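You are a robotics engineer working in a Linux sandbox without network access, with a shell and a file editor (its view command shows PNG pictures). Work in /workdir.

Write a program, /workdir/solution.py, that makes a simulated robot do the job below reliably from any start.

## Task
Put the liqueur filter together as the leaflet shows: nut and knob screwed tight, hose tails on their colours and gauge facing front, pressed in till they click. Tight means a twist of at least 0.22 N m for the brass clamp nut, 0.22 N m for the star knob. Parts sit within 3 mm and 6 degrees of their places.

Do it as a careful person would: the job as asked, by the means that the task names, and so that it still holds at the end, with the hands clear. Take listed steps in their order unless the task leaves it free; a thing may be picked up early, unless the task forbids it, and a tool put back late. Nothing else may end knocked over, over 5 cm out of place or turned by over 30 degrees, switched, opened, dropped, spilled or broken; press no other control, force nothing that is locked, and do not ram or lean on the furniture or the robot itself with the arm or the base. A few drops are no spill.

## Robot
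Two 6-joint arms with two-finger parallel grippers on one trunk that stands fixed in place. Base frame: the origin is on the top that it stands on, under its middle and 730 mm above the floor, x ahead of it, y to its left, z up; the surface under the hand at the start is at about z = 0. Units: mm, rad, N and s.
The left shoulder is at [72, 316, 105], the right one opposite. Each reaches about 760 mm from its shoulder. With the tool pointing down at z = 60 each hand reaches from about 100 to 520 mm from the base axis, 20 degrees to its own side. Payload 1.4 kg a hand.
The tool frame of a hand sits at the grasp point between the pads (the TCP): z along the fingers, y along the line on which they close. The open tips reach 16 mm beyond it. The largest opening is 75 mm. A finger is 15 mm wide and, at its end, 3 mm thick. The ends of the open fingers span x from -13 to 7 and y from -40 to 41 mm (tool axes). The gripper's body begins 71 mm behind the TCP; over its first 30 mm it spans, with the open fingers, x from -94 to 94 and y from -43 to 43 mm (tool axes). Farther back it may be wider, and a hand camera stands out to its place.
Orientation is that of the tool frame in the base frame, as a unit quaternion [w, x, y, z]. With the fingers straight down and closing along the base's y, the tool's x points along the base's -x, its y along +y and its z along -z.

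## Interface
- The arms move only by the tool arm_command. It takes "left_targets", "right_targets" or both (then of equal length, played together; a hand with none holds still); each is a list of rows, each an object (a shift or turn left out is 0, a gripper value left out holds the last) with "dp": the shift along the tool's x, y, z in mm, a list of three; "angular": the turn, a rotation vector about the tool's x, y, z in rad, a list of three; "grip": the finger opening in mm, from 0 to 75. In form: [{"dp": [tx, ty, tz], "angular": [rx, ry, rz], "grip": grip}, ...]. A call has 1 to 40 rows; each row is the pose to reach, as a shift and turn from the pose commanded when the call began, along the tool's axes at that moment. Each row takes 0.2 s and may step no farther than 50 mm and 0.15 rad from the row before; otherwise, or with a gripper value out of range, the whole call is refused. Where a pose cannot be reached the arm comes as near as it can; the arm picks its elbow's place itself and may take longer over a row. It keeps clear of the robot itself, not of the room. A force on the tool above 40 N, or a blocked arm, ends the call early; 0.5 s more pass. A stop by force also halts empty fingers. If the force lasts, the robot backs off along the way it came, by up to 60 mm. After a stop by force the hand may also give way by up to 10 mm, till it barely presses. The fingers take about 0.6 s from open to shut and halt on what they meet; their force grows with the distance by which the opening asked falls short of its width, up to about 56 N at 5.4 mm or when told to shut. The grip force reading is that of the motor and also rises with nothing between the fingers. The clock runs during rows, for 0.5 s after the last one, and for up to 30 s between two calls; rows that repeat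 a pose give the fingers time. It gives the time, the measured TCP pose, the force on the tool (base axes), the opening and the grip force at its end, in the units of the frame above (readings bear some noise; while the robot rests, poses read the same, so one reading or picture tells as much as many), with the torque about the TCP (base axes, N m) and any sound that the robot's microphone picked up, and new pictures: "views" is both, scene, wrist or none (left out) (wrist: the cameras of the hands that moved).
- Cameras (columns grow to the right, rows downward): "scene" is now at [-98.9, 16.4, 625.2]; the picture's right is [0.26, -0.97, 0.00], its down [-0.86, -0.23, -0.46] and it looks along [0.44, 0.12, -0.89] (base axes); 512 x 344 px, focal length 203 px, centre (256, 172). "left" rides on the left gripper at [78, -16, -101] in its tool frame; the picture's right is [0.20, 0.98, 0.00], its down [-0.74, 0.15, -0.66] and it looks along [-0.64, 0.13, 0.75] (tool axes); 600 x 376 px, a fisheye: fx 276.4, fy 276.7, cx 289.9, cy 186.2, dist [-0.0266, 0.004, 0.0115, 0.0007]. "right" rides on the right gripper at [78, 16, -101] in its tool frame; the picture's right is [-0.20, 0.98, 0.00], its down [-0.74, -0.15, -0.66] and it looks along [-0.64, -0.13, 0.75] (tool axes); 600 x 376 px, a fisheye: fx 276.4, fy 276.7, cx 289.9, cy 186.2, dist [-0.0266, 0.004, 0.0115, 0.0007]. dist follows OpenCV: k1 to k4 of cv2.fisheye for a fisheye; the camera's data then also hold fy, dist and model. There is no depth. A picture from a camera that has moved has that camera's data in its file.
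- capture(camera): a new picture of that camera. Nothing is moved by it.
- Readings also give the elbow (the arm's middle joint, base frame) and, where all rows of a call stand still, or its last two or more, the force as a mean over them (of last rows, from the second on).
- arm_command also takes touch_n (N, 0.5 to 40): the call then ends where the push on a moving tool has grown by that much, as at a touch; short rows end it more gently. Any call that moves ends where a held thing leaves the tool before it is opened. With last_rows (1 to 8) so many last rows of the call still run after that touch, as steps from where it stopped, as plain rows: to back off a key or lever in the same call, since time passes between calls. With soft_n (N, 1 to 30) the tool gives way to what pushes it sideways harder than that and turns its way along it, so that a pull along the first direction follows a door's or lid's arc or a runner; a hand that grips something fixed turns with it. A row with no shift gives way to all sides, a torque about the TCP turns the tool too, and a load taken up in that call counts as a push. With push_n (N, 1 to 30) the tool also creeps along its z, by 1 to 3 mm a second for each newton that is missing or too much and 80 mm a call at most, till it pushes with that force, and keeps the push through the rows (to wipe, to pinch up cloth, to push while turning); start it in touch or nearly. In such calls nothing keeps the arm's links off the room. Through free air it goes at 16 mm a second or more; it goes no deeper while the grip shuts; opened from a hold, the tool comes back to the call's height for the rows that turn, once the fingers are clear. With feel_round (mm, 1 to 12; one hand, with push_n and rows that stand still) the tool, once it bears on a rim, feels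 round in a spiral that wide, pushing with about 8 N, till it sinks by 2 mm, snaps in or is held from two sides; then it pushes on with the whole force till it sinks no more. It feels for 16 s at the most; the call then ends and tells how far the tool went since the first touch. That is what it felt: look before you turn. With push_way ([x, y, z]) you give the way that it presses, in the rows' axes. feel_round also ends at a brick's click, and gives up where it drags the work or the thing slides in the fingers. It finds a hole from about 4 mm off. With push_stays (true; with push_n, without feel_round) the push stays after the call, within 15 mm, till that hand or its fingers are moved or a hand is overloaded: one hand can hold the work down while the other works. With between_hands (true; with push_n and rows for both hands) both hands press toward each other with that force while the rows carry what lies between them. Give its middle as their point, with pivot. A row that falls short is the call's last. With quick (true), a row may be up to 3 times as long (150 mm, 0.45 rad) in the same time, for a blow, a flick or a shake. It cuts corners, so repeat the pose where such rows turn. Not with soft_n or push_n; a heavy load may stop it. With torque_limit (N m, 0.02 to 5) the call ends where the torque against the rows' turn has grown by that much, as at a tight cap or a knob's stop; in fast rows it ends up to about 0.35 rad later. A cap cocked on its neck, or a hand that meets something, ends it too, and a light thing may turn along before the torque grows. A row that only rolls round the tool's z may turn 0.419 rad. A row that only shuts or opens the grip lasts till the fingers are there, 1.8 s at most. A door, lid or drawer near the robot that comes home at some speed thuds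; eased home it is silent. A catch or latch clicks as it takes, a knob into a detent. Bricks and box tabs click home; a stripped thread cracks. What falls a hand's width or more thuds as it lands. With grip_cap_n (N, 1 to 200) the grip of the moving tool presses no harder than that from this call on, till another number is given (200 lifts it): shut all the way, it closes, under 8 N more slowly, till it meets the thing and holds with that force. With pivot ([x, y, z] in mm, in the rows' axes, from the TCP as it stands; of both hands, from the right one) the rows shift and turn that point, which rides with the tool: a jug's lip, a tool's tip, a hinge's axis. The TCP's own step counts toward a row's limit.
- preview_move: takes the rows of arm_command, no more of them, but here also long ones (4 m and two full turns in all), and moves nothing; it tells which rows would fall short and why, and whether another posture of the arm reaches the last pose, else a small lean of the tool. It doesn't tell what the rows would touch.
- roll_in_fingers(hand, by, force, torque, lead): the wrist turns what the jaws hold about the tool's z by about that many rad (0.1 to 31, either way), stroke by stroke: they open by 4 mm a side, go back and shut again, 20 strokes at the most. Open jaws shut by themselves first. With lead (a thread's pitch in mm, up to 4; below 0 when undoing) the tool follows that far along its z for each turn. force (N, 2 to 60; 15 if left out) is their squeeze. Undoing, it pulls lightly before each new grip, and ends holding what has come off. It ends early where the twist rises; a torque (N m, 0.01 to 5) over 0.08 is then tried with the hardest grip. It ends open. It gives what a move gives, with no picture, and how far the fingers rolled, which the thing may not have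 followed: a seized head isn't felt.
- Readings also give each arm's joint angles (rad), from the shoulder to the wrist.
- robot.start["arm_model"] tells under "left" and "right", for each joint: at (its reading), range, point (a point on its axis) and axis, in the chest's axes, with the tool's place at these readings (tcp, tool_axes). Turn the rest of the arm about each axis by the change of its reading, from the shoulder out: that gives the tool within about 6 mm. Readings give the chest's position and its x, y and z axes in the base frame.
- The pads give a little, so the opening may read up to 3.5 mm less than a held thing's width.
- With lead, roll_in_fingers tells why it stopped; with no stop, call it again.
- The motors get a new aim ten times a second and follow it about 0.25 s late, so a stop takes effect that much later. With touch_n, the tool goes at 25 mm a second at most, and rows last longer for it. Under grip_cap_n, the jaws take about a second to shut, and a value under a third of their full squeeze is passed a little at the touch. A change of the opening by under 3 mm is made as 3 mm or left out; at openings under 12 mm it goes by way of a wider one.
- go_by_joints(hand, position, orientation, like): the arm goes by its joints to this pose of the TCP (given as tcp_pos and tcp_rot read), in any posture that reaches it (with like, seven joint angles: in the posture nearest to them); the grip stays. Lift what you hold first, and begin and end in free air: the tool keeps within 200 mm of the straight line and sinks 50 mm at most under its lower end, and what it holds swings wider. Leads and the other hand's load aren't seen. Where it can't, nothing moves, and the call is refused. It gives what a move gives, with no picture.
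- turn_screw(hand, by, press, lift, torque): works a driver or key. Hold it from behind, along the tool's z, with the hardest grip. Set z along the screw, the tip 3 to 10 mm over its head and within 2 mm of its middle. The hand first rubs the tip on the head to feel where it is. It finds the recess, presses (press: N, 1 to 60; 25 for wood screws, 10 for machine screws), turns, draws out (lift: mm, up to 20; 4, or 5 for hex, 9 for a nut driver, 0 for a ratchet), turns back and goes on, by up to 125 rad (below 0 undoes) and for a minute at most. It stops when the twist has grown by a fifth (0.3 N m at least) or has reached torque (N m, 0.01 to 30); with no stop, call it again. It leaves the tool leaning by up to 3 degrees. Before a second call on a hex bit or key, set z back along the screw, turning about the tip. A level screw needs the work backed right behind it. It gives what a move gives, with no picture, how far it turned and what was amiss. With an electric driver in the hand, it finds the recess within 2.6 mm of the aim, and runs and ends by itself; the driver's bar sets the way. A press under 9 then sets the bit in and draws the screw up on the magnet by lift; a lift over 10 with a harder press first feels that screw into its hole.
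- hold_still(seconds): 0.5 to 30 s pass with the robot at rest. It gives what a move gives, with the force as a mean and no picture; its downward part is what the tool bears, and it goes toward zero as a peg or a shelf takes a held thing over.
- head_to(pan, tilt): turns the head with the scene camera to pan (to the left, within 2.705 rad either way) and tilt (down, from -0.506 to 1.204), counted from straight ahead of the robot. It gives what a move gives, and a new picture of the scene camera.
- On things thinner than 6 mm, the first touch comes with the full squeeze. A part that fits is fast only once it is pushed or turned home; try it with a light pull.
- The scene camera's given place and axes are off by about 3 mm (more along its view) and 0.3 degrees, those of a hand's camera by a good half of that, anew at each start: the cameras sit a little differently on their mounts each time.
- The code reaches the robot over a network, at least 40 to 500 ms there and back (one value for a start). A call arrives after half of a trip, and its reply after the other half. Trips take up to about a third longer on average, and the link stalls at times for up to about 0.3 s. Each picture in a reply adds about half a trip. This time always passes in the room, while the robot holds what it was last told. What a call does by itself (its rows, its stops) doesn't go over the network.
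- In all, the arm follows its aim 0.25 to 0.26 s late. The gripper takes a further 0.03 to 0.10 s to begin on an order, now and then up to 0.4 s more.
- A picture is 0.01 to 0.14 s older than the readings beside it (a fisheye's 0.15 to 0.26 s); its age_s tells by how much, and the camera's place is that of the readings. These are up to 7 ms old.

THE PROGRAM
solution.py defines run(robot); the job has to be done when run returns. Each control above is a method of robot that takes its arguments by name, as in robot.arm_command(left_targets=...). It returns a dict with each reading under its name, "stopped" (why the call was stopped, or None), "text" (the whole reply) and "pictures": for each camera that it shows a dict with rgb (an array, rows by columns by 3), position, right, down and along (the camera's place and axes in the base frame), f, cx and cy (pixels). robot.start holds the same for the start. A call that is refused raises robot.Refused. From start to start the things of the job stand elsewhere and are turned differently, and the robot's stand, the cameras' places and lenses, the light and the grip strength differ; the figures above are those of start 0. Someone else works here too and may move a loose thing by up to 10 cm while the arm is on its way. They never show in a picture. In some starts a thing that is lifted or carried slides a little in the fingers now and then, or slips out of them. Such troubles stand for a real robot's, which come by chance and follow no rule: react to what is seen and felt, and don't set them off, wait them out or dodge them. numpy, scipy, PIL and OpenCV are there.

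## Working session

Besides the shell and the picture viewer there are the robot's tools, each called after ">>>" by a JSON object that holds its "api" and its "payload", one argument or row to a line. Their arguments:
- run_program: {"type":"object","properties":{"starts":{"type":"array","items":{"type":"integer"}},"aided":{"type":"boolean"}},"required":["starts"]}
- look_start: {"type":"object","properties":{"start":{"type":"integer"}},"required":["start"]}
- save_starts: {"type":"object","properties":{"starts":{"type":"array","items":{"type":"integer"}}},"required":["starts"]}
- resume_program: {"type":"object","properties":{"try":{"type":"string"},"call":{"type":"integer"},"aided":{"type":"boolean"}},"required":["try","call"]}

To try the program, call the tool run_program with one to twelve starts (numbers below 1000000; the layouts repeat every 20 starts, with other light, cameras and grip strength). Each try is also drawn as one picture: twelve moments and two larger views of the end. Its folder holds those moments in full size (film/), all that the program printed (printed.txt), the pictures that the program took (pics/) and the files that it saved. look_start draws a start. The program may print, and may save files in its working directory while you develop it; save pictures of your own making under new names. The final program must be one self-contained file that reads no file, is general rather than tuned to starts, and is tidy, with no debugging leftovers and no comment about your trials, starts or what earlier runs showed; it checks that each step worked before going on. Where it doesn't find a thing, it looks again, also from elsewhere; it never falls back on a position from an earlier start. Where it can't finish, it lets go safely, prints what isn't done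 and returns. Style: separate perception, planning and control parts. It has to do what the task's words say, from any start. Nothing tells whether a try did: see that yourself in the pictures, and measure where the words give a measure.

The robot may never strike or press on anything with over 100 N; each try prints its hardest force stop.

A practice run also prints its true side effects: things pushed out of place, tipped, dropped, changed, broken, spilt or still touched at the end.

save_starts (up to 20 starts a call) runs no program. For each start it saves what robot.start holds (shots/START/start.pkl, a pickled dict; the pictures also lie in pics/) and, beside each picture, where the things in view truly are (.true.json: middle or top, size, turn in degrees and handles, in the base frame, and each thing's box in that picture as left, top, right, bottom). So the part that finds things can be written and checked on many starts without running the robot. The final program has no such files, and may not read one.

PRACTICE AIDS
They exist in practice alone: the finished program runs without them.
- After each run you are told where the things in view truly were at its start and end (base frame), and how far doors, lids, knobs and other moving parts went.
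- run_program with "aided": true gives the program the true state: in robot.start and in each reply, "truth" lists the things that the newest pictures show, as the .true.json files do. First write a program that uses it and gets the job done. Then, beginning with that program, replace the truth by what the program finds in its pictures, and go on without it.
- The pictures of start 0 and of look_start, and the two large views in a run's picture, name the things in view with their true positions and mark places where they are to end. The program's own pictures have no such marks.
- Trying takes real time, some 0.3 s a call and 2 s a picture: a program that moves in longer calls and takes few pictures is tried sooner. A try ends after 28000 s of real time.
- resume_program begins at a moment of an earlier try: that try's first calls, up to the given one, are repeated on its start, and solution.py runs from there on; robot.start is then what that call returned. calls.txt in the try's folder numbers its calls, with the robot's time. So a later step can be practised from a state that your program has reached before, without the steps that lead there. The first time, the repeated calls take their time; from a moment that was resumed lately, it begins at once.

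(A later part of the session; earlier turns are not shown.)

View /workdir/v/a.png

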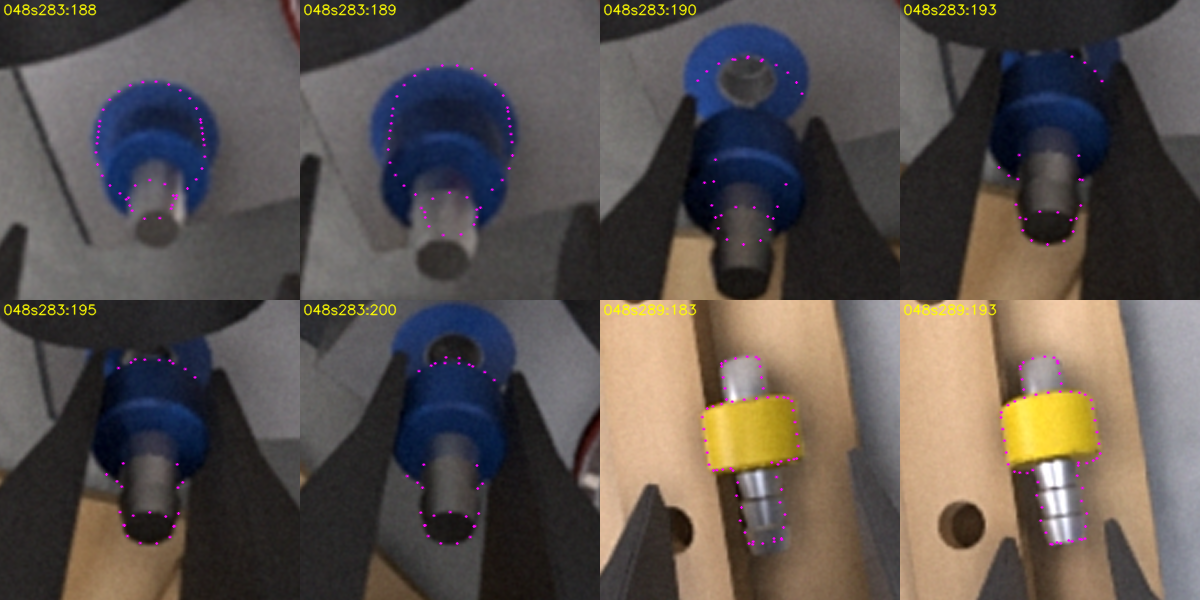

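```bash
cd /workdir && wc src/*.py && cat src/f_scout.py
```

```text
   343   1630  13575 src/a_geometry.py
   166    981   7507 src/b_models.py
   635   4293  33822 src/c_vision.py
   700   4517  33934 src/d_planning.py
   248   1280  11292 src/e_control.py
   279   1677  14591 src/f_scout.py
   444   2397  22507 src/g_job.py
  2815  16775 137228 total
from e_control import *
# ======================================================================================
# Moving about and looking
# ======================================================================================


class Mover:
    """Moves the arms among the known things."""

    def __init__(self, robot):
        self.link, self.world = Link(robot), World()
        self.arms = [Arm(self.link, hand) for hand in HANDS]
        self.arms[0].other, self.arms[1].other = self.arms[::-1]
        self.choose_parking()

    def choose_parking(self):
        for arm in self.arms:
            arm.parking = parking(self.world, arm)

    def raise_arms(self):
        for arm in self.arms:
            high = raised(arm, arm.q, 200)
            arm.follow([*np.linspace(arm.q, high, 5)[1:], *np.linspace(high, arm.parking, 12)[1:]], grip=75)

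    def travel(self, arm, goal, grip=None, picture=True):
        """Takes the arm to a posture by a free way. Gives the last reply."""
        if goal is None:
            raise Trouble("a place is out of reach")
        space, width = Space(self.world, arm), max(arm.width, grip or 0)
        stops = space.route(arm.q, goal, width, arm.load)
        tight = [space.gap(q, width, arm.load) < 27 for q in stops]
        path = []
        for i in range(1, len(stops)):
            path += list(np.linspace(stops[i - 1], stops[i], 13)[1:])
            last = i == len(stops) - 1
            if last or any(tight[i - 1:i + 2]):
                near = len(path) == 12 and norm(arm.chain.pose(stops[i]).p - arm.pose.p) < 90
                options = {"rest": 1, "views": "wrist"} if last and picture else {}
                reply, path = arm.follow(path, 20 if near else 35, grip=grip, **options), []
                if reply["short"]:
                    note("short", reply["stopped"], [k for k in reply if "reach" in k])
                    raise Trouble(f"the {arm.hand} arm was stopped on its way")
        return reply

    def park(self, arm):
        if np.abs(arm.parking - arm.q).max() > 0.06:
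            self.travel(arm, arm.parking, picture=False)

    def withdraw(self, arm, distance=45):
        """Takes the open hand away from what it has let go. Gives the reply, with a picture."""
        return arm.follow(Space(self.world, arm).way_out(arm.width, distance), 15, rest=1, views="wrist")


class Scout(Mover):
    """Finds out where things are and keeps the world up to date."""

    FAR, NEAR = (230, 205, 19), (165, 170, 0)
    INNER = ((-85, NEAR), (-30, NEAR), (-35, FAR), (0, FAR))
    OUTER = ((35, FAR), (30, NEAR), (85, NEAR), (125, NEAR))
    ROUND_THE_FOOT = [(azimuth, (165, 165, 0, roll)) for azimuth, roll in ((-85, 95), (-25, 95), (35, 95), (35, -95), (95, -95))]

    def __init__(self, robot):
        super().__init__(robot)
        self.earlier = None

    def look(self, arm, reply=None, without=None):
        """A hand camera's view, in which the mounted parts hide other things."""
        view = arm.view(reply)
        view.blockers += [(part.kind.shape, part.pose) for part in self.world.parts if part.mounted and part is not without]
        return view

    def look_from(self, arm, azimuth, reach, height, pitch, roll=0):
        """The view from a place around an arm's foot, as a list that is empty if it cannot get there."""
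        postures = (arm.joints(radial_pose(arm, azimuth, reach, height, pitch + lean, roll * arm.side)) for lean in (0, 3, 6, 9))
        q = next((q for q in postures if q is not None), None)
        if q is None or arm.load or Space(self.world, arm, other_parked=True).gap(q, 75) < 12:
            return []
        self.park(arm.other)
        try:
            return [self.look(arm, self.travel(arm, q, 75))]
        except NoWay:
            return []

    def look_round(self, stations, aside=0):
        return [view for arm in self.arms for azimuth, place in stations
                for view in self.look_from(arm, arm.side * (azimuth + aside), *place)]

    def look_at(self, place, asides=(0,)):
        """Views of a place on the table from the nearer arm."""
        arm = min(self.arms, key=lambda arm: norm(flat(place) - arm.chain.foot))
        azimuth, reach = heading(place - arm.chain.foot), norm(flat(place) - arm.chain.foot)
        stations = [(max(reach - 30, 150), 170, 0)] * (reach < 320) + [(np.clip(reach - 128, 170, 440), 205, 19)]
        views = []
        for aside in asides:
            views += next(filter(None, (self.look_from(arm, azimuth + aside, *station) for station in stations)), [])
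        return views

    def head_view(self, pan):
        picture = self.link.call("head_to", pan=pan, tilt=1.05)["pictures"]["scene"]
        return View(picture, camera_pose(picture))

    def overview(self):
        """The head's view of the table, with the outlines of the parked arms and the known parts."""
        for arm in self.arms:
            self.park(arm)
        view = self.head_view(0)
        view.outlines = [part.pose(part.kind.shape.hull) for part in self.world.parts]
        view.outlines += [outline for arm in self.arms for outline in arm_outlines(arm)]
        return view

    def locate_base(self):
        """The base's pose as the head's camera has it, or None."""
        for pan in (0, 0.3, -0.3, 0.6, -0.6):
            seen = find_base(self.head_view(pan), self.world.assembly(), self.world.base)
            if seen:
                note("located", seen.support, seen.pose.p, seen.pose.yaw)
                return Pose(flat(seen.pose.p), spin(UP, seen.pose.yaw))
        return None

    def study_base(self, arm):
        """Views of the base with the wrist in several postures. They also tell the camera's true place."""
        base = self.world.base
        azimuth, reach, views = heading(base.p - arm.chain.foot), min(norm(base.p - arm.chain.foot), 470), []
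        for aside, back, height, pitch, roll in ((0, 90, 215, 22, 0), (14, 130, 210, 19, -30), (-10, 40, 225, 29, 25)):
            q = arm.joints(radial_pose(arm, azimuth + aside, reach - back, height, pitch, -roll))
            if q is not None:
                views.append(arm.view(self.travel(arm, q)))
        self.park(arm)
        arm.mount = camera_mount(arm.hand, arm.given_mount, [View(self.link.start["pictures"][arm.hand], Pose()), *views])
        return [arm.view_at(view.picture, view.angles) for view in views]

    def calibrate(self, views, reach, marks=()):
        """Finds the arms' joint errors from views of the base and of landmarks. Gives the views set right."""
        rolls = range(-(reach // 4), reach // 4 + 1, 2)
        sightings = [(view, view.seek(BASE, self.world.base, spread(30, 30, 8, 8), reach, rolls)) for view in views]
        sightings = [(view, seen) for view, seen in sightings if seen.support > 0.55 and seen.share > 0.5]
        note("cal", [(view.arm.hand[0], round(seen.support, 2)) for view, seen in sightings], len(marks))
        if {view.arm for view, _ in sightings} != set(self.arms):
            raise Trouble("a hand's camera did not find the base")
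        errors, self.world.base = arm_errors(self.arms, sightings, self.world.base, marks)
        for arm, error in errors.items():
            note("errors", np.degrees(error[0]), error[1])
            arm.correct(*error)
        return [view.arm.view_at(view.picture, view.angles) for view in views]

    def missing(self, kind):
        """How many parts of a kind are not accounted for."""
        return kind.count - sum(part.kind is kind for part in self.world.parts + [a.load for a in self.arms if a.load])

    def take_stock(self, views, kind, rays=()):
        """Adds the missing parts of a kind that some views show. An unsure find gets a closer look first.

        Once the work has begun, the parts may have fallen.
        """
        world, examined = self.world, []
        things, doubts = world.things() + PLATES, [place for other, place in world.doubts if other is kind]
        while True:
            views = [view.hidden_by(BASE, world.base) for view in views]
            guesses = guesses_after_fall(views, kind, things, world.base, self.earlier, rays) if self.earlier else ()
            found = inventory(views, kind, things, self.missing(kind), guesses, doubts)
            note("found", kind.name, [(part.middle, round(part.pose.tilt)) for part in found])
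            unsure = [part.middle for part in found if not part.sure and all(norm(part.middle - p) > 30 for p in examined)]
            if not unsure or len(examined) == 3:
                break
            examined.append(unsure[0])
            views += self.look_at(unsure[0], (-5, 7))
        world.parts += found

    def survey(self):
        """Finds the base, the boards and the parts, and calibrates the arms on them."""
        world = self.world
        world.base = self.locate_base()
        if not world.base:
            raise Trouble("the filter's base is nowhere to be seen")
        views = self.calibrate([view for arm in self.arms for view in self.study_base(arm)], 32)
        views += self.look_round(self.INNER)
        world.add_boards(find_boards(views, []))
        self.choose_parking()
        views += self.look_round(self.OUTER)
        views = self.calibrate(views, 16, landmarks(views))
        for view in views:
            keep(view)
        for kind in filter(self.missing, KINDS):
            self.take_stock(views, kind)
        world.add_boards(find_boards(views, world.parts))
        self.choose_parking()
        for kind in KINDS:
            self.search(kind)

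    def search(self, kind, near=None):
        """Looks for a missing part: where the table has changed, near a place, on the base and then all over."""
        left = self.missing(kind) - 1
        if left < 0:
            return
        rays = changes(self.earlier, self.overview())[:3] if self.earlier else []
        places = [self.earlier.at_height(ray, SPOT_HEIGHT) for ray in rays] + [near] * (near is not None)
        note("changes", places)
        looks = [partial(self.look_at, place, (-14, 14)) for place in places]
        looks += [partial(self.look_round, self.INNER + self.OUTER, 14), partial(self.look_at, self.world.base.p, (-14, 5, 21)),
                  partial(self.look_round, self.ROUND_THE_FOOT), partial(self.look_round, self.INNER + self.OUTER, -14)]
        for look in takewhile(lambda _: self.missing(kind) > left, looks):
            views = look()
            for view in views[:3]:
                keep(view)
            self.take_stock(views, kind, rays)

    def see_base(self, view, reach=14):
        """The base's pose as a hand camera has it, or as it was known if too little of it is in sight."""
        base = self.world.base
        _, start = view.slide(BASE, base, reach)
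        seen = view.fit(BASE, start, spread(6, 2, 0.4, 2), (8, 6, 5, 4, 3, 2, 2), base)
        note("base", round(seen.support, 2), round(seen.share, 2), seen.count, seen.pose.minus(base) * DEG)
        keep(view, [(BASE, seen.pose)])
        if seen.share < 0.15 and (seen.support < 0.65 or seen.count < 25):
            return base
        if seen.support < 0.42:
            raise Trouble("the base is not where it was")
        self.world.move_base(seen.pose)
        return seen.pose

    def see_part(self, view, part, reach):
        """Looks for a loose part where it should be, or else nearby, and updates its pose."""
        kind, before = part.kind, part.pose
        seen = track(view.hidden_by(BASE, self.world.base), part, before, reach, not self.world.on_bare_table(part))
        if seen.score < 0.6 or before.tilt > 45 and reach > 8:
            for other in find_parts(view, kind, self.world.things(part) + PLATES, part.middle)[:1]:
                seen = other if other.score > seen.score + 0.04 else seen
        note("see", kind.name, seen.score, seen.support, seen.share, seen.pose.minus(before) * DEG)
        keep(view, [(kind.shape, seen.pose)])
        coloured = kind.colours and seen.support > 0.4 and view.agreement(kind, seen.pose) > 0.6
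        if not (seen.score or seen.support > 0.65 or coloured):
            self.world.doubts.append((kind, part.middle))
            raise self.world.lose(part, "the camera does not find")
        part.pose = like(part, seen.pose)
        moved = part.pose.minus(before)
        if norm(moved[:3]) > 12 or norm(moved[3:]) > 0.25:
            raise self.world.lose(part, "something has moved")

    def see_load(self, arm, view):
        """Measures how the held part sits in the hand; tells whether it is there."""
        load = arm.load
        seen = track_load(view, load)
        pose = view.tool.inv @ seen.pose
        note("load", seen.support, seen.share, pose.minus(load.pose) * DEG)
        keep(view, [(load.kind.shape, seen.pose)])
        found = seen.support > 0.75 * load.kind.support and arm.is_full
        if found:
            load.pose = like(load, pose)
        return found

    def aim(self, arm, reply, seat):
        """Measures the load and the base in one view; gives a seat on the base as that view has it."""
        view, load = self.look(arm, reply), arm.load
        if not self.see_load(arm, view):
            raise Trouble(f"the {load.kind.name} has slid in the hand")
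        held = [(load.kind.shape, view.tool @ load.pose)] * (load.kind is not BOWL)
        view.blockers += held
        base = self.see_base(view)
        if load.kind is KNOB:
            view.blockers = view.blockers[:1] + held
            _, start = view.slide(NECK, base, 8, 1)
            neck = view.fit(NECK, start, spread(4, 2, 0.1, 0.1), (4, 3, 2, 2), base)
            note("neck", neck.support, neck.share, neck.pose(seat.p) - base(seat.p))
            keep(view, [(NECK, neck.pose)])
            base = neck.pose if neck.support > 0.45 else base
        return base @ seat

    def is_seated(self, view, part):
        """Whether a view shows a part that counts as mounted at its place on the base."""
        seat = self.world.base.inv @ part.pose
        view.blockers.append((part.kind.shape, part.pose))
        expected = self.see_base(view) @ seat
        view.blockers.pop()
        seen = refit(view, part.kind, expected, spread(1.5, 0.7, 0.5, 5), 4)
        off = seen.pose.minus(expected)
        colour = view.agreement(part.kind, seen.pose) if part.kind.colours else 1.0
        note("seated", colour, seen.support, seen.share, off * DEG)
        keep(view, [(part.kind.shape, seen.pose)])
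        return seen.support > 0.4 and colour > (0.45 if part.kind in STACK else 0.2) and norm(off[:2]) < 5 and abs(off[2]) < 5
```

```bash
cd /workdir && cat src/d_planning.py
```

```text
from c_vision import *
# ======================================================================================
# Planning
# ======================================================================================


class Trouble(Exception):
    """A step did not work out as planned."""


class NoWay(Trouble):
    """An arm cannot get to a place."""


class Lost(Trouble):
    """A part has to be looked for anew, first near a place."""

    def __init__(self, message, kind, place):
        super().__init__(message)
        self.kind, self.place = kind, place


class World:
    """What is known of the table: the base, the parts that are not in a hand, the boards and their fixtures."""

    def __init__(self):
        self.base, self.parts, self.boards, self.fixtures = None, [], [], list(PLATES)
        self.wall, self.doubts = -430.0, []

    def things(self, without=None):
        things = [(part.kind.shape, part.pose) for part in self.parts if part is not without]
        return things + ([(BASE, self.base)] if self.base else [])

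    def loose(self, kind):
        return [part for part in self.parts if part.kind is kind and not part.mounted]

    def mounted(self, kind):
        return [part for part in self.parts if part.kind is kind and part.mounted]

    def on_rod(self, pose):
        return norm(flat(pose.p - self.base.p)) < 15 and pose.p[2] < ROD_TOP + 5

    def lose(self, part, why):
        """Forgets a part whose pose is in doubt. Gives the trouble that tells of it."""
        self.parts.remove(part)
        return Lost(f"{why} the {part.kind.name}", part.kind, part.middle)

    def add_boards(self, boards):
        self.boards, self.fixtures = boards, list(PLATES)
        for shape, pose in boards:
            self.wall = min(self.wall, pose.p[1] - 255)
            if shape is BOWL_BOARD:
                self.fixtures += [(fixture, pose @ place) for fixture, place in BOARD_FIXTURES]

    def move_base(self, pose):
        """Takes note that the base, and all that is mounted on it, stands at a pose."""
        pose = Pose(flat(pose.p), spin(UP, pose.yaw))
        for part in self.parts:
            if part.mounted:
                part.pose = pose @ self.base.inv @ part.pose
        self.base = pose

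    def grounded(self, part):
        """A part's pose, lifted if it was seen lower than what it lies on."""
        points = part.pose(part.kind.shape.hull)
        return part.pose.shifted(UP * max((self.floor(points) - points[:, 2]).max(), 0))

    def on_bare_table(self, part):
        """Whether no board and no other thing is near enough for a part to lean on it."""
        points = part.pose(part.kind.shape.hull)
        others = self.things(part) + self.fixtures
        return not self.floor(points, 10).any() and all(shape.gap(at.inv(points)) > 6 for shape, at in others)

    def assembly(self):
        """The base's shape with the mounted parts as solids that hide some of it."""
        shape = copy(BASE)
        shape.solids = BASE.solids + [Solid((self.base.inv @ part.pose)(solid.points))
                                      for part in self.parts if part.mounted for solid in part.kind.shape.solids]
        return shape

    def floor(self, points, margin=3.0):
        """The height of the table or the board under each point."""
        heights = np.zeros(len(points))
        for shape, pose in self.boards:
            heights[shape.distance(pose.inv(points * [1, 1, 0] + UP * 4)) < margin] = BOARD_TOP
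        return heights


def hand_turn(azimuth, pitch):
    """The tool's axes with level jaws and the fingers leaning toward the azimuth by the pitch."""
    return spin(UP, azimuth) @ spin(EY, -pitch) @ DOWN


def radial_pose(arm, azimuth, reach, height, pitch, roll=0):
    return Pose(arm.chain.foot + spin(UP, azimuth) @ vec(reach, 0, height), hand_turn(azimuth, pitch) @ spin(UP, roll))


def straight(arm, start, goal, spare=-0.02):
    """Joint waypoints for a straight move, or None if a part of it is out of reach."""
    step = goal.minus(start)
    count = int(max(norm(step[:3]) / 12, norm(step[3:]) / 0.06)) + 1
    path = [arm.chain.solve(start.stepped(step * (i + 1) / count)) for i in range(count)]
    return None if any(q is None or arm.room(q) < spare for q in path) else path


def raised(arm, q, height):
    """The posture lifted to a height; the fingers lean outward where the wrist can bend no further."""
    pose = arm.chain.pose(q)
    if pose.p[2] >= height:
        return q
    for inward in range(0, 200, 20):
        place = pose.p + UP * (height - pose.p[2]) - unit(flat(pose.p) - arm.chain.foot) * inward
        lifted = arm.chain.solve(Pose(place, pose.R))
        if lifted is not None:
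            return np.clip(lifted, arm.chain.low + arm.offset + 0.03, arm.chain.high + arm.offset - 0.03)
    return q


def beads(a, b, radius, count):
    """A row of spheres (x, y, z, radius) that stands for a link."""
    return np.c_[np.linspace(a, b, count), np.full(count, radius)]


def link_spheres(tool, joints):
    """Spheres for an arm's stand and upper arm, and for the rest of it."""
    foot = joints[0] * [1, 1, 0]
    lower = [beads(foot + (-5, -62, 58), foot + (-5, 62, 58), 42, 3), beads(foot + UP * 104, joints[1], 48, 2),
             beads(joints[1], joints[2], 36, 7)]
    upper = [beads(joints[2], joints[3], 36, 7), beads(tool((-55, 0, -240)), tool((-44, 0, -80)), 58, 4),
             beads(tool((75, 0, -110)), tool((0, 0, -25)), 40, 3)]
    return np.vstack(lower), np.vstack(upper)


def arm_outlines(arm):
    """Sets of points that cover an arm in a picture."""
    globe, (tool, joints, _) = unit(corners(*[(-1, 0, 1)] * 3)), arm.chain.frames(arm.q)
    links = [sphere[:3] + 1.1 * sphere[3] * globe for sphere in np.vstack(link_spheres(tool, joints))[3:]]
    return links + [tool(1.15 * hand_body(arm.hand, 75).hull)]


HEAD_POST = np.vstack([beads(vec(0, 0, 0), vec(0, 0, 20), 50, 2), beads(vec(0, 0, 40), vec(-90, 0, 640), 32, 16)])


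class Space:
    """Tells how much room one arm has, with its load, among the things and the rest of the robot.

    The slack, from 0 to 1, gives up the safety margins. Plans are made without it and carried out with it.
    """

    FREE, TRAVEL_HEIGHT, BACK, ARMS_APART, OFF_OWN_STAND = 18.0, 55.0, 470.0, 40.0, 14.0
    REAR = {"left": -190.0, "right": -70.0}
    SCATTER = vec(0.25, 0.25, 0.3, 0.4, 0.4, 0.5)

    def __init__(self, world, arm, without=None, other_parked=False, slack=0.0):
        self.world, self.arm, self.slack = world, arm, slack
        self.margin, self.floor_margin = 2.5 - 4 * slack, 0.6 - 2 * slack
        other = arm.other.chain.frames(arm.other.parking if other_parked else arm.other.q)
        things = world.things(without) + world.fixtures
        self.points = np.vstack([pose(shape.skin) for shape, pose in things])
        self.tree = cKDTree(self.points)
        self.spheres = np.vstack([HEAD_POST, np.vstack(link_spheres(*other[:2])) + (0, 0, 0, self.ARMS_APART)])
        self.back = max([self.BACK] + [part.pose.p[0] + 45 for part in world.parts])

    def joints(self, tool):
        """The posture for a pose, if the fingers point downward and close about level and the elbow is bent."""
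        if tool.axis[2] < 0.1 * self.slack - 0.4 and abs(tool.R[2, 1]) < 0.3 + 0.1 * self.slack:
            q = self.arm.joints(tool, 0.04 - 0.04 * self.slack)
            return q if q is not None and q[2] > 0.72 - 0.17 * self.slack else None

    def self_gap(self, q, width, load=None):
        """The least clearance from the rest of the robot, from the room's walls and from its door."""
        tool, joints, _ = self.arm.chain.frames(q)
        body = hand_body(self.arm.hand, round(width))
        (lower, upper), bulk = link_spheres(tool, joints), tool(body.bulk)
        spheres = np.vstack([self.spheres, lower[:-2] + (0, 0, 0, self.OFF_OWN_STAND)])
        links, hull = np.vstack([lower[5:], upper[:7]]), tool(body.hull)
        apart = np.linalg.norm(links[:, None, :3] - self.spheres[:, :3], axis=-1) - self.spheres[:, 3] - links[:, 3:]
        gaps = [body.distance(tool.inv(spheres[:, :3])) - spheres[:, 3], apart,
                links[:, 1] - links[:, 3] - self.world.wall, hull[:, 1] - self.world.wall,
                hull[:, 0] - self.REAR[self.arm.hand], self.back + 0.5 * hull[:, 2] - hull[:, 0],
                bulk[:, 2] - 4 - 1.8 * self.world.floor(bulk)]
        if load:
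            gaps.append(load.kind.shape.distance((tool @ load.pose).inv(spheres[:, :3])) - spheres[:, 3])
        return min(gap.min() for gap in gaps)

    def gap(self, q, width, load=None):
        """The least clearance in a posture, up to 30 mm."""
        tool = self.arm.chain.pose(q)
        near = self.points[self.tree.query_ball_point(tool((-10, 0, -70)), 165, return_sorted=False)]
        gap = min(self.self_gap(q, width, load), hand_body(self.arm.hand, round(width)).gap(tool.inv(near)))
        if load:
            held, shape = tool @ load.pose, load.kind.shape
            near = self.points[self.tree.query_ball_point(held(shape.ball[0]), shape.ball[1] + 30)]
            gap = min(gap, shape.gap(held.inv(near)))
        return gap

    def over_floor(self, tool, width, bed=0.0):
        """How far the fingers are above the table, the board or some other bed."""
        soles = tool(hand_body(self.arm.hand, round(width)).soles)
        return (soles[:, 2] - np.maximum(self.world.floor(soles, 5 - 3 * self.slack), bed)).min()

    def lowest(self, q, width, load):
        tool = self.arm.chain.pose(q)
        points = tool(hand_body(self.arm.hand, round(width)).hull)
        points = np.vstack([points, (tool @ load.pose)(load.kind.shape.hull)]) if load else points
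        return tool.p, points[:, 2].min()

    def stations(self, q, width, load):
        """Postures through which the arm may get away from one, or get to it."""
        arm, pose = self.arm, self.arm.chain.pose(q)
        stations = [raised(arm, q, height) for height in (90, 140, 190, 240, 300) if height > pose.p[2] + 15]
        if self.gap(q, width, load) < self.FREE + 5:
            side = unit(flat(pose.R[:, 0]))
            ways = (-pose.axis * 50, UP * 30, UP * 60, side * 45 + UP * 8, -side * 45 + UP * 8)
            exits = [e for e in (arm.joints(pose.shifted(way)) for way in ways) if e is not None]
            stations += exits + [raised(arm, e, 230) for e in exits]
        azimuth = heading(pose.p - arm.chain.foot)
        tucks = [arm.joints(radial_pose(arm, azimuth, *rest)) for rest in ((250, 215, 22), (270, 310, 48))]
        return stations + [tuck for tuck in tucks if tuck is not None]

    def way_out(self, width, distance):
        """Joint waypoints by which the open hand best leaves what it has let go."""
        arm, pose, options = self.arm, self.arm.pose, []
        for i, way in enumerate((-pose.axis, unit(UP - pose.axis), UP, unit(flat(-pose.axis) + UP * 0.4))):
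            path = straight(arm, pose, pose.shifted(way * distance))
            if path:
                options.append((min(4, *(self.gap(q, width) for q in path)) - 0.2 * i, path))
        path = np.linspace(arm.q, raised(arm, arm.q, pose.p[2] + distance), 6)[1:]
        options.append((min(4, *(self.gap(q, width) for q in path)) - 1, path))
        return max(options, key=lambda option: option[0])[1]

    def route(self, start, goal, width, load=None):
        """The postures between which the arm gets safely to the goal by turning its joints evenly."""
        nodes = np.array([start, goal] + self.stations(start, width, load) + self.stations(goal, width, load))
        ends = [(self.gap(q, width, load), *self.lowest(q, width, load)) for q in (start, goal)]

        def clear(q):
            place, low = self.lowest(q, width, load)
            need = min([self.FREE] + [gap - 1.5 + 0.25 * max(norm(place - p) - 40, 0) for gap, p, _ in ends])
            level = min([self.TRAVEL_HEIGHT] + [z - 2 + norm(flat(place - p)) * 0.7 for _, p, z in ends])
            return low >= level and self.gap(q, width, load) >= need

        @lru_cache(maxsize=None)
        def passable(a, b):
            postures = np.linspace(nodes[a], nodes[b], int(lengths[a, b] / 14) + 3)
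            return all(map(clear, postures[np.argsort(np.arange(len(postures)) * 0.618 % 1)[::-1]]))

        random = np.random.default_rng(0)
        for extra in (0, 25, 50):
            samples = nodes[random.integers(len(nodes), size=8 * extra)] + random.normal(size=(8 * extra, 6)) * self.SCATTER
            free = (q for q in samples if self.arm.room(q) > 0.03 and clear(q))
            nodes = np.vstack([nodes, *islice(free, extra)])
            lengths = np.linalg.norm((nodes[:, None] - nodes) * [350, 300, 300, 220, 170, 110], axis=-1)
            order = shortest_way(lengths + 25, passable)
            if order:
                return nodes[order]
        raise NoWay("there is no free way for the arm")


def shortest_way(costs, passable):
    """The cheapest way from node 0 to node 1, or None. A leg is only checked once it lies on the way."""
    for _ in range(250):
        total, before = dijkstra(costs, indices=1, return_predecessors=True)
        if not np.isfinite(total[0]):
            return None
        order = [0]
        while order[-1] != 1:
            order.append(before[order[-1]])
        blocked = next((leg for leg in zip(order, order[1:]) if not passable(*leg)), None)
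        if blocked is None:
            return order
        costs[blocked] = costs[blocked[::-1]] = np.inf


def parking(world, arm):
    """A posture that keeps the arm high and out of the other one's way."""
    postures = [arm.joints(radial_pose(arm, arm.side * azimuth, 230, 205, 19)) for azimuth in (45, 25, 0)]
    return next((q for q in postures if Space(world, arm).self_gap(q, 75) > 20), postures[-1])


def shortfall(value, enough):
    return max(0.0, 1 - value / enough) ** 2


def posture_cost(arm, q):
    """Favours postures away from the joints' ends, with a well bent elbow and with little roll."""
    return 2 * shortfall(arm.room(q), 0.15) + 3 * shortfall(q[2] - 0.5, 0.7) + 0.12 * (q[5] ** 2 + 2 * (q[4] - np.pi / 2) ** 2)


@dataclass(eq=False)
class Grasp:
    """The tool's pose in a part's frame, and the part's pose in the tool frame once it is held.

    Grasps of one family differ only by a turn about the part's axis that leaves it looking the same.
    A blind grasp keeps the base out of the camera's sight, so it only serves to set a fallen part upright.
    """

    tool: Pose
    held: Pose
    width: float
    opening: float
    family: tuple
    cost: float
    blind: bool


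@lru_cache(maxsize=None)
def grasps(kind):
    """All the ways to take a part between the pads."""

    def make(point, azimuth, pitch, width, opening, cost, askew=0):
        own = azimuth % (360 if kind is GAUGE else 60 if kind is KNOB else 15)
        R = hand_turn(own, pitch)
        tool = Pose(point - R @ PAD_POINT, R).turned(spin(EY, askew), UP * kind.middle)
        blind = abs(pitch) > 48 and kind not in FITTINGS
< truncated lines 316-406 >
...cost:
            break
        release, least = None, space.gap(above, opening)
        for z in np.linspace(goal.drop, 0, int(goal.drop / 3) + 1):
            lowered = tool.shifted(UP * z)
            q = space.joints(lowered)
            reached = q is not None and space.over_floor(lowered, opening, goal.bed) >= space.floor_margin
            gap = space.gap(q, opening) if reached else -99
            if gap < space.margin:
                break
            release, least = z, min(least, gap) if release is None else least
        if release is not None and least > space.margin:
            best = cheapest([best, Placing(seat, release, cost + release / 25 + 3 * shortfall(least, 10))])
            if goal.drop and least > 6:
                break
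    return best


APPROACH = 62.0


class Planner:
    """Chooses the arm, the grasp and, if need be, a stop on the way for the next move of a part."""

    GOOD, STOP_COST = 5.0, 2.0

    def __init__(self, world, arms, shunned, slack=0.0):
        self.world, self.arms, self.shunned, self.slack = world, arms, shunned, slack
        self.spaces, self.placings, self.stands = {}, {}, {}

    def space(self, arm, without=None):
        if (arm, without) not in self.spaces:
            self.spaces[arm, without] = Space(self.world, arm, without, True, self.slack)
        return self.spaces[arm, without]

    def picks(self, arm, pose, choice):
        """The grasps with which an arm reaches a part at a pose, with their costs and postures."""
        space = self.space(arm)
        for grasp in choice:
            tool = pose @ grasp.tool
            shifts = (0 * UP, -tool.axis * APPROACH, UP * 25)
            postures = list(takewhile(lambda q: q is not None, (space.joints(tool.shifted(shift)) for shift in shifts)))
            if len(postures) == 3 and space.over_floor(tool, grasp.opening) > space.floor_margin:
                slant = min(abs(tool.R[2, 1]), abs(tool.R[2, 1] - grasp.tool.R[2, 1] * (pose.tilt < 10)))
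                cost = grasp.cost + max(posture_cost(arm, q) for q in postures) + 40 * slant ** 2
                cost += 2.5 * sum(other is arm and norm(tool.p - at.p) < 40 and norm(tool.minus(at)[3:]) < 0.4
                                  for other, at in self.shunned)
                yield cost + 0.02 * max(between(tool.axis, -UP) - 35, 0), grasp, postures

    def transfer(self, arm, part, goal, pose=None):
        """The cheapest way for an arm to take a part, where it is or at another pose, to a goal."""
        def key(grasp):
            return arm, goal, grasp.family

        choice = [grasp for grasp in grasps(part.kind)
                  if self.placings.get(key(grasp), True) and not (grasp.blind and goal.on_base)]
        picks = sorted(self.picks(arm, pose or self.world.grounded(part), choice), key=lambda pick: pick[0])
        space, best = self.space(arm, part if pose else None), None
        for cost, grasp, (low, high, _) in picks:
            if best and cost >= best.cost:
                break
            if key(grasp) not in self.placings:
                self.placings[key(grasp)] = placing(self.space(arm, part), grasp.held, grasp.width, goal)
            way = self.placings[key(grasp)]
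            if way and not (best and cost + way.cost >= best.cost):
                for opening in (grasp.opening, grasp.width + 9):
                    gap = min(space.gap(q, opening) for q in (low, (low + high) / 2, high))
                    if gap > space.margin:
                        total = cost + way.cost + 5 * shortfall(gap, 10) + (opening < grasp.opening)
                        best = cheapest([best, Transfer(arm, part, replace(grasp, opening=opening), goal, total)])
                    if gap > 4:
                        break
        return best

    def direct(self, part, goal, pose=None):
        return cheapest(self.transfer(arm, part, goal, pose) for arm in self.arms)

    def by_way_of(self, part, stops, pose=None):
        """The cheapest move of a part to one of some stops, each a goal with the cost of going on from it."""
        for stop, onward in stops:
            move = self.direct(part, stop, pose)
            if move:
                return replace(move, cost=move.cost + self.STOP_COST + onward)

    @staticmethod
    def ranked(goal, moves):
        """Groups a goal's seats, the best first, by the cost of the moves that go on from them."""
        options = sorted(((move.cost, seat) for move, seat in zip(moves, goal.seats) if move), key=lambda option: option[0])
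        counts = {sum(cost <= options[0][0] + more for cost, _ in options) for more in (0.7, 2, np.inf)} - {0}
        return [(replace(goal, seats=[seat for _, seat in options[:n]]), options[n - 1][0]) for n in sorted(counts)]

    def onward(self, part, goal, pose=None):
        """The cheapest move of a part to its goal or, for a fitting, into any free port for a better grasp."""
        best = self.direct(part, goal, pose)
        if part.kind in FITTINGS and not (best and best.cost < self.GOOD):
            if part not in self.stands:
                stand = stand_goal(self.world, part)
                direct = lru_cache(lambda *seat: self.direct(part, goal, self.world.base @ Pose(seat[:3], spin(UP, seat[3]))))
                moves = [direct(*seat.p, seat.yaw * (not part.kind.round)) for seat in stand.seats]
                self.stands[part] = self.ranked(stand, moves)
            best = cheapest([best, self.by_way_of(part, self.stands[part], pose)])
        return best

    def relay(self, part, goal):
        """A move of a part to a place on the table from where it can go on."""
        lies = part.kind.lies + (SIDEWAYS,) * (part.pose.tilt > 45 and max(part.kind.tilts, default=0) >= 90)
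        table = Goal(table_seats(self.world, self.arms, part, lies), 30, on_base=False)
        return self.by_way_of(part, self.ranked(table, [self.onward(part, goal, pose) for pose in table.seats]))

    def next_move(self, parts, goal):
        """The next move of one of some parts toward a goal, or None."""
        best = cheapest(self.onward(part, goal) for part in parts)
        if not best or best.cost > 2.5 * self.GOOD:
            best = cheapest([best, self.relay(best.part if best else parts[0], goal)])
        return best


def table_seats(world, arms, part, lies, spots=5):
    """Poses in which a part, turned in one of some ways, can be laid on free places of the bare table."""
    things = world.things(part) + world.fixtures + world.boards
    tree = cKDTree(np.vstack([pose(shape.skin) for shape, pose in things] + [circle(70), circle(30)])[:, :2])
    places = np.mgrid[110:440:10, -360:500:10].reshape(2, -1).T.astype(float)
    room = tree.query(places)[0] - np.linalg.norm(part.kind.shape.hull - part.kind.shape.ball[0], axis=1).mean()
    reaches = np.sort([np.linalg.norm(places - arm.chain.foot[:2], axis=1) for arm in arms], axis=0)
    costs = ((reaches[0] - 310) / 100) ** 2 + (np.maximum(reaches[-1] - 420, 0) / 200) ** 2 - np.minimum(room, 70) / 25
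    chosen = []
    for i in np.argsort(costs):
        if room[i] > 22 and len(chosen) < spots and all(norm(places[i] - other) > 70 for other in chosen):
            chosen.append(places[i])
    seats = []
    for place, yaw, lie in product(chosen, range(0, 360, 20), lies):
        R = spin(UP, yaw) @ lie
        middle = R @ part.kind.shape.ball[0]
        seats.append(Pose((*place - middle[:2], -(part.kind.shape.hull @ R[2]).min()), R))
    return seats


STACK = (DISC, PAD, DISC, PAD, DISC, PAD, DISC)
STACK_HEIGHTS = BOSS_TOP + np.r_[0, np.cumsum([10 if kind is DISC else 4 for kind in STACK])]
NUT_SEAT, BOWL_SEAT, KNOB_SEAT, THREAD_TRAVEL = STACK_HEIGHTS[-1], DECK + 5, DECK + 110, 8.0
LEDGES = {DISC: SLEEVE_TOP, PAD: SLEEVE_TOP, BOWL: ROD_TOP - 85}
YAWS = range(0, 360, 15)


def rod_goal(height, drop, twist=0.0):
    """The goal of a part that goes down over the rod."""
    return Goal(upright(height, YAWS), ROD_TOP + 9 - height, drop, twist)


def stack_goal(kind, height):
    """The goal of a disc or a pad: on the sleeve, with room for the fingertips over the stack."""
    return replace(rod_goal(max(height + (3.7 if kind is PAD else 1), SLEEVE_TOP - 5), 0), bed=height)


def port_goal(kind):
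    """The goal of a fitting. Only the gauge has a front."""
    seats = [Pose(PORTS[kind.name], spin(UP, yaw)) for yaw in YAWS]
    return Goal(seats if kind.round else seats[:1], 24, force=28, faced=not kind.round)


def stand_goal(world, part):
    """The goal of a fitting that is only to be stood loosely in any free port."""
    others = [other.pose.p for other in world.parts if other is not part]
    ports = [port for port in PORTS.values() if all(norm(other - world.base(port)) > 25 for other in others)]
    return Goal([Pose(port, spin(UP, yaw)) for port in ports for yaw in YAWS], 24, 6)


@dataclass
class Strokes:
    """How a hand turns something about the upright through a point: the sweep of its azimuth in degrees."""

    arm: object
    point: np.ndarray
    depth: float
    pitch: float
    sweep: float = 0.0
    cost: float = 0.0

    def tool(self, angle, lift=0.0, lean=0.0):
        R = hand_turn(heading(self.point - self.arm.chain.foot) + angle, self.pitch + lean)
        return Pose(self.point + UP * lift - R[:, 2] * self.depth, R)

    @property
    def angle(self):
        return wrap(heading(self.arm.pose.R[:, 1]) - 90 - heading(self.point - self.arm.chain.foot))

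    def arc(self, end, sink=0.0):
        """Joint waypoints from where the tool is to an angle."""
        stops = np.linspace((self.angle, 0), (end, -sink), int(abs(end - self.angle) / 5) + 2)[1:]
        path = [self.arm.joints(self.tool(angle, lift), -0.04) for angle, lift in stops]
        if any(q is None for q in path):
            raise Trouble("a turn of the hand is out of reach")
        return path


def plan_strokes(world, arms, point, depth):
    """The strokes with the widest sweep and the least lean."""
    options = []
    for arm in arms:
        space = Space(world, arm, other_parked=True)
        for pitch in (0, 6, 12, 18, 24, 30):
            strokes = Strokes(arm, point, depth, pitch)
            for sweep in range(10, 91, 10):
                postures = [arm.joints(strokes.tool(angle), 0.03) for angle in (0, sweep, -sweep)]
                if any(q is None or space.self_gap(q, 58) < 8 for q in postures):
                    break
                strokes.sweep = sweep
                strokes.cost = 90 / sweep + pitch / 8 + posture_cost(arm, postures[0])
            options.append(strokes if strokes.sweep >= 20 else None)
    if not cheapest(options):
        raise Trouble("no hand can turn anything on the rod")
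    return cheapest(options)


def footprint_gaps(base, points):
    """How far points are from the base's foot; negative under it."""
    beyond = np.abs(base.inv(points)[:, :2]) - (115, 65)
    return np.linalg.norm(np.maximum(beyond, 0), axis=1) + np.minimum(beyond.max(1), 0)


def spot_cost(arms, base):
    """What speaks against assembling the filter with the base at a pose."""
    def outside(value, low, high):
        return max(low - value, value - high, 0) / 20

    near, far = sorted(norm(base.p - arm.chain.foot) for arm in arms)
    ports = [flat(base(port)) for port in PORTS.values()]
    reach = sum(min(outside(norm(port - arm.chain.foot), 210, 350) for arm in arms) ** 2 for port in ports) / 2
    cramped = sum(outside(norm(port), 120, np.inf) ** 2 for port in ports) * 3
    return outside(near, 245, 295) ** 2 + 0.03 * outside(far, 0, 420) ** 2 + reach + cramped


def pressable(world, arms, base):
    """Whether the hands could press in all the fittings if the filter stood at a pose."""
    ahead = copy(world)
    ahead.base = base
    ahead.parts = [Part(kind, base @ Pose(UP * height), True) for kind, height in ((BOWL, BOWL_SEAT), (KNOB, KNOB_SEAT))]
    spaces = [Space(ahead, arm, other_parked=True) for arm in arms]
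    for kind in FITTINGS:
        choice = {grasp.family: grasp for grasp in grasps(kind) if grasp.cost < 0.6}.values()
        if not any(placing(space, grasp.held, grasp.width, port_goal(kind)) for grasp in choice for space in spaces):
            return False
    return True


def base_shift(world, arms):
    """The base's next shift on a free way to the best spot, and how much better that spot is."""
    start = world.base
    parts = [part.pose(part.kind.shape.hull) for part in world.parts if not part.mounted]
    points = np.vstack(parts + [pose(shape.points) for shape, pose in world.boards + world.fixtures] + [circle(50)])
    least = np.minimum(footprint_gaps(start, points) - 4, 18)

    @lru_cache(maxsize=None)
    def clear(x, y):
        return (footprint_gaps(start.shifted((x, y, 0)), points) >= least).all()

    def passable(a, b):
        return all(clear(*np.round(point / 5) * 5) for point in np.linspace(a, b, int(norm(b - a) / 10) + 2))

    def cost(spot):
        return spot_cost(arms, spot) + sum(6 * shortfall(footprint_gaps(spot, part).min(), 55) for part in parts)

    shifts = np.mgrid[-280:60:10, -200:201:10].reshape(2, -1).T.astype(float)
    costs = vec(*[cost(start.shifted((*shift, 0))) + norm(shift) / 200 for shift in shifts])
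    present = cost(start) + 20 * (not pressable(world, arms, start))
    for shift in shifts[np.argsort(costs)][:np.sum(costs < present)]:
        spot = start.shifted((*shift, 0))
        bends = (shift, shift * [1, 0], shift * [0.7, 0], shift * [0, 1]) if clear(*shift) else ()
        bend = next((bend for bend in bends if passable(0 * shift, bend) and passable(bend, shift)), None)
        if bend is not None and pressable(world, arms, spot):
            return vec(*(bend if norm(bend) > 20 else shift), 0), present - cost(spot)
    return np.zeros(3), 0.0


SLEEVE_POINT = vec(-4, 0, -4)


def sleeve_hold(spot, R):
    """The tool's pose that has the base's sleeve deep between the pads."""
    return Pose(spot + UP * 86 - R @ SLEEVE_POINT, R)


def haul_grip(world, arms, spot):
    """The arm, if there is one, and the tool's axes for sliding the base to a spot, with the pull along the pads."""
    options, way = [], unit(spot - world.base.p)
    for arm in arms:
        space = Space(world, arm, other_parked=True)
        for azimuth in range(-120, 121, 10):
            R = hand_turn(azimuth, 46)
            tools = [sleeve_hold(p, R) for p in (world.base.p, (world.base.p + spot) / 2, spot + way * 35)]
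            postures = [arm.joints(tool, 0.2) for tool in (tools[0].shifted(-R[:, 2] * 80), *tools)]
            if all(q is not None for q in postures) and min(space.gap(q, 50) for q in postures[:2]) > 3:
                cost = max(posture_cost(arm, q) for q in postures) + (R[:, 1] @ way) ** 2
                options.append((cost + 4 * shortfall(min(space.self_gap(q, 16) for q in postures), 25), arm, R))
    return min(options, key=lambda option: option[0], default=(0, None, None))[1:]
```

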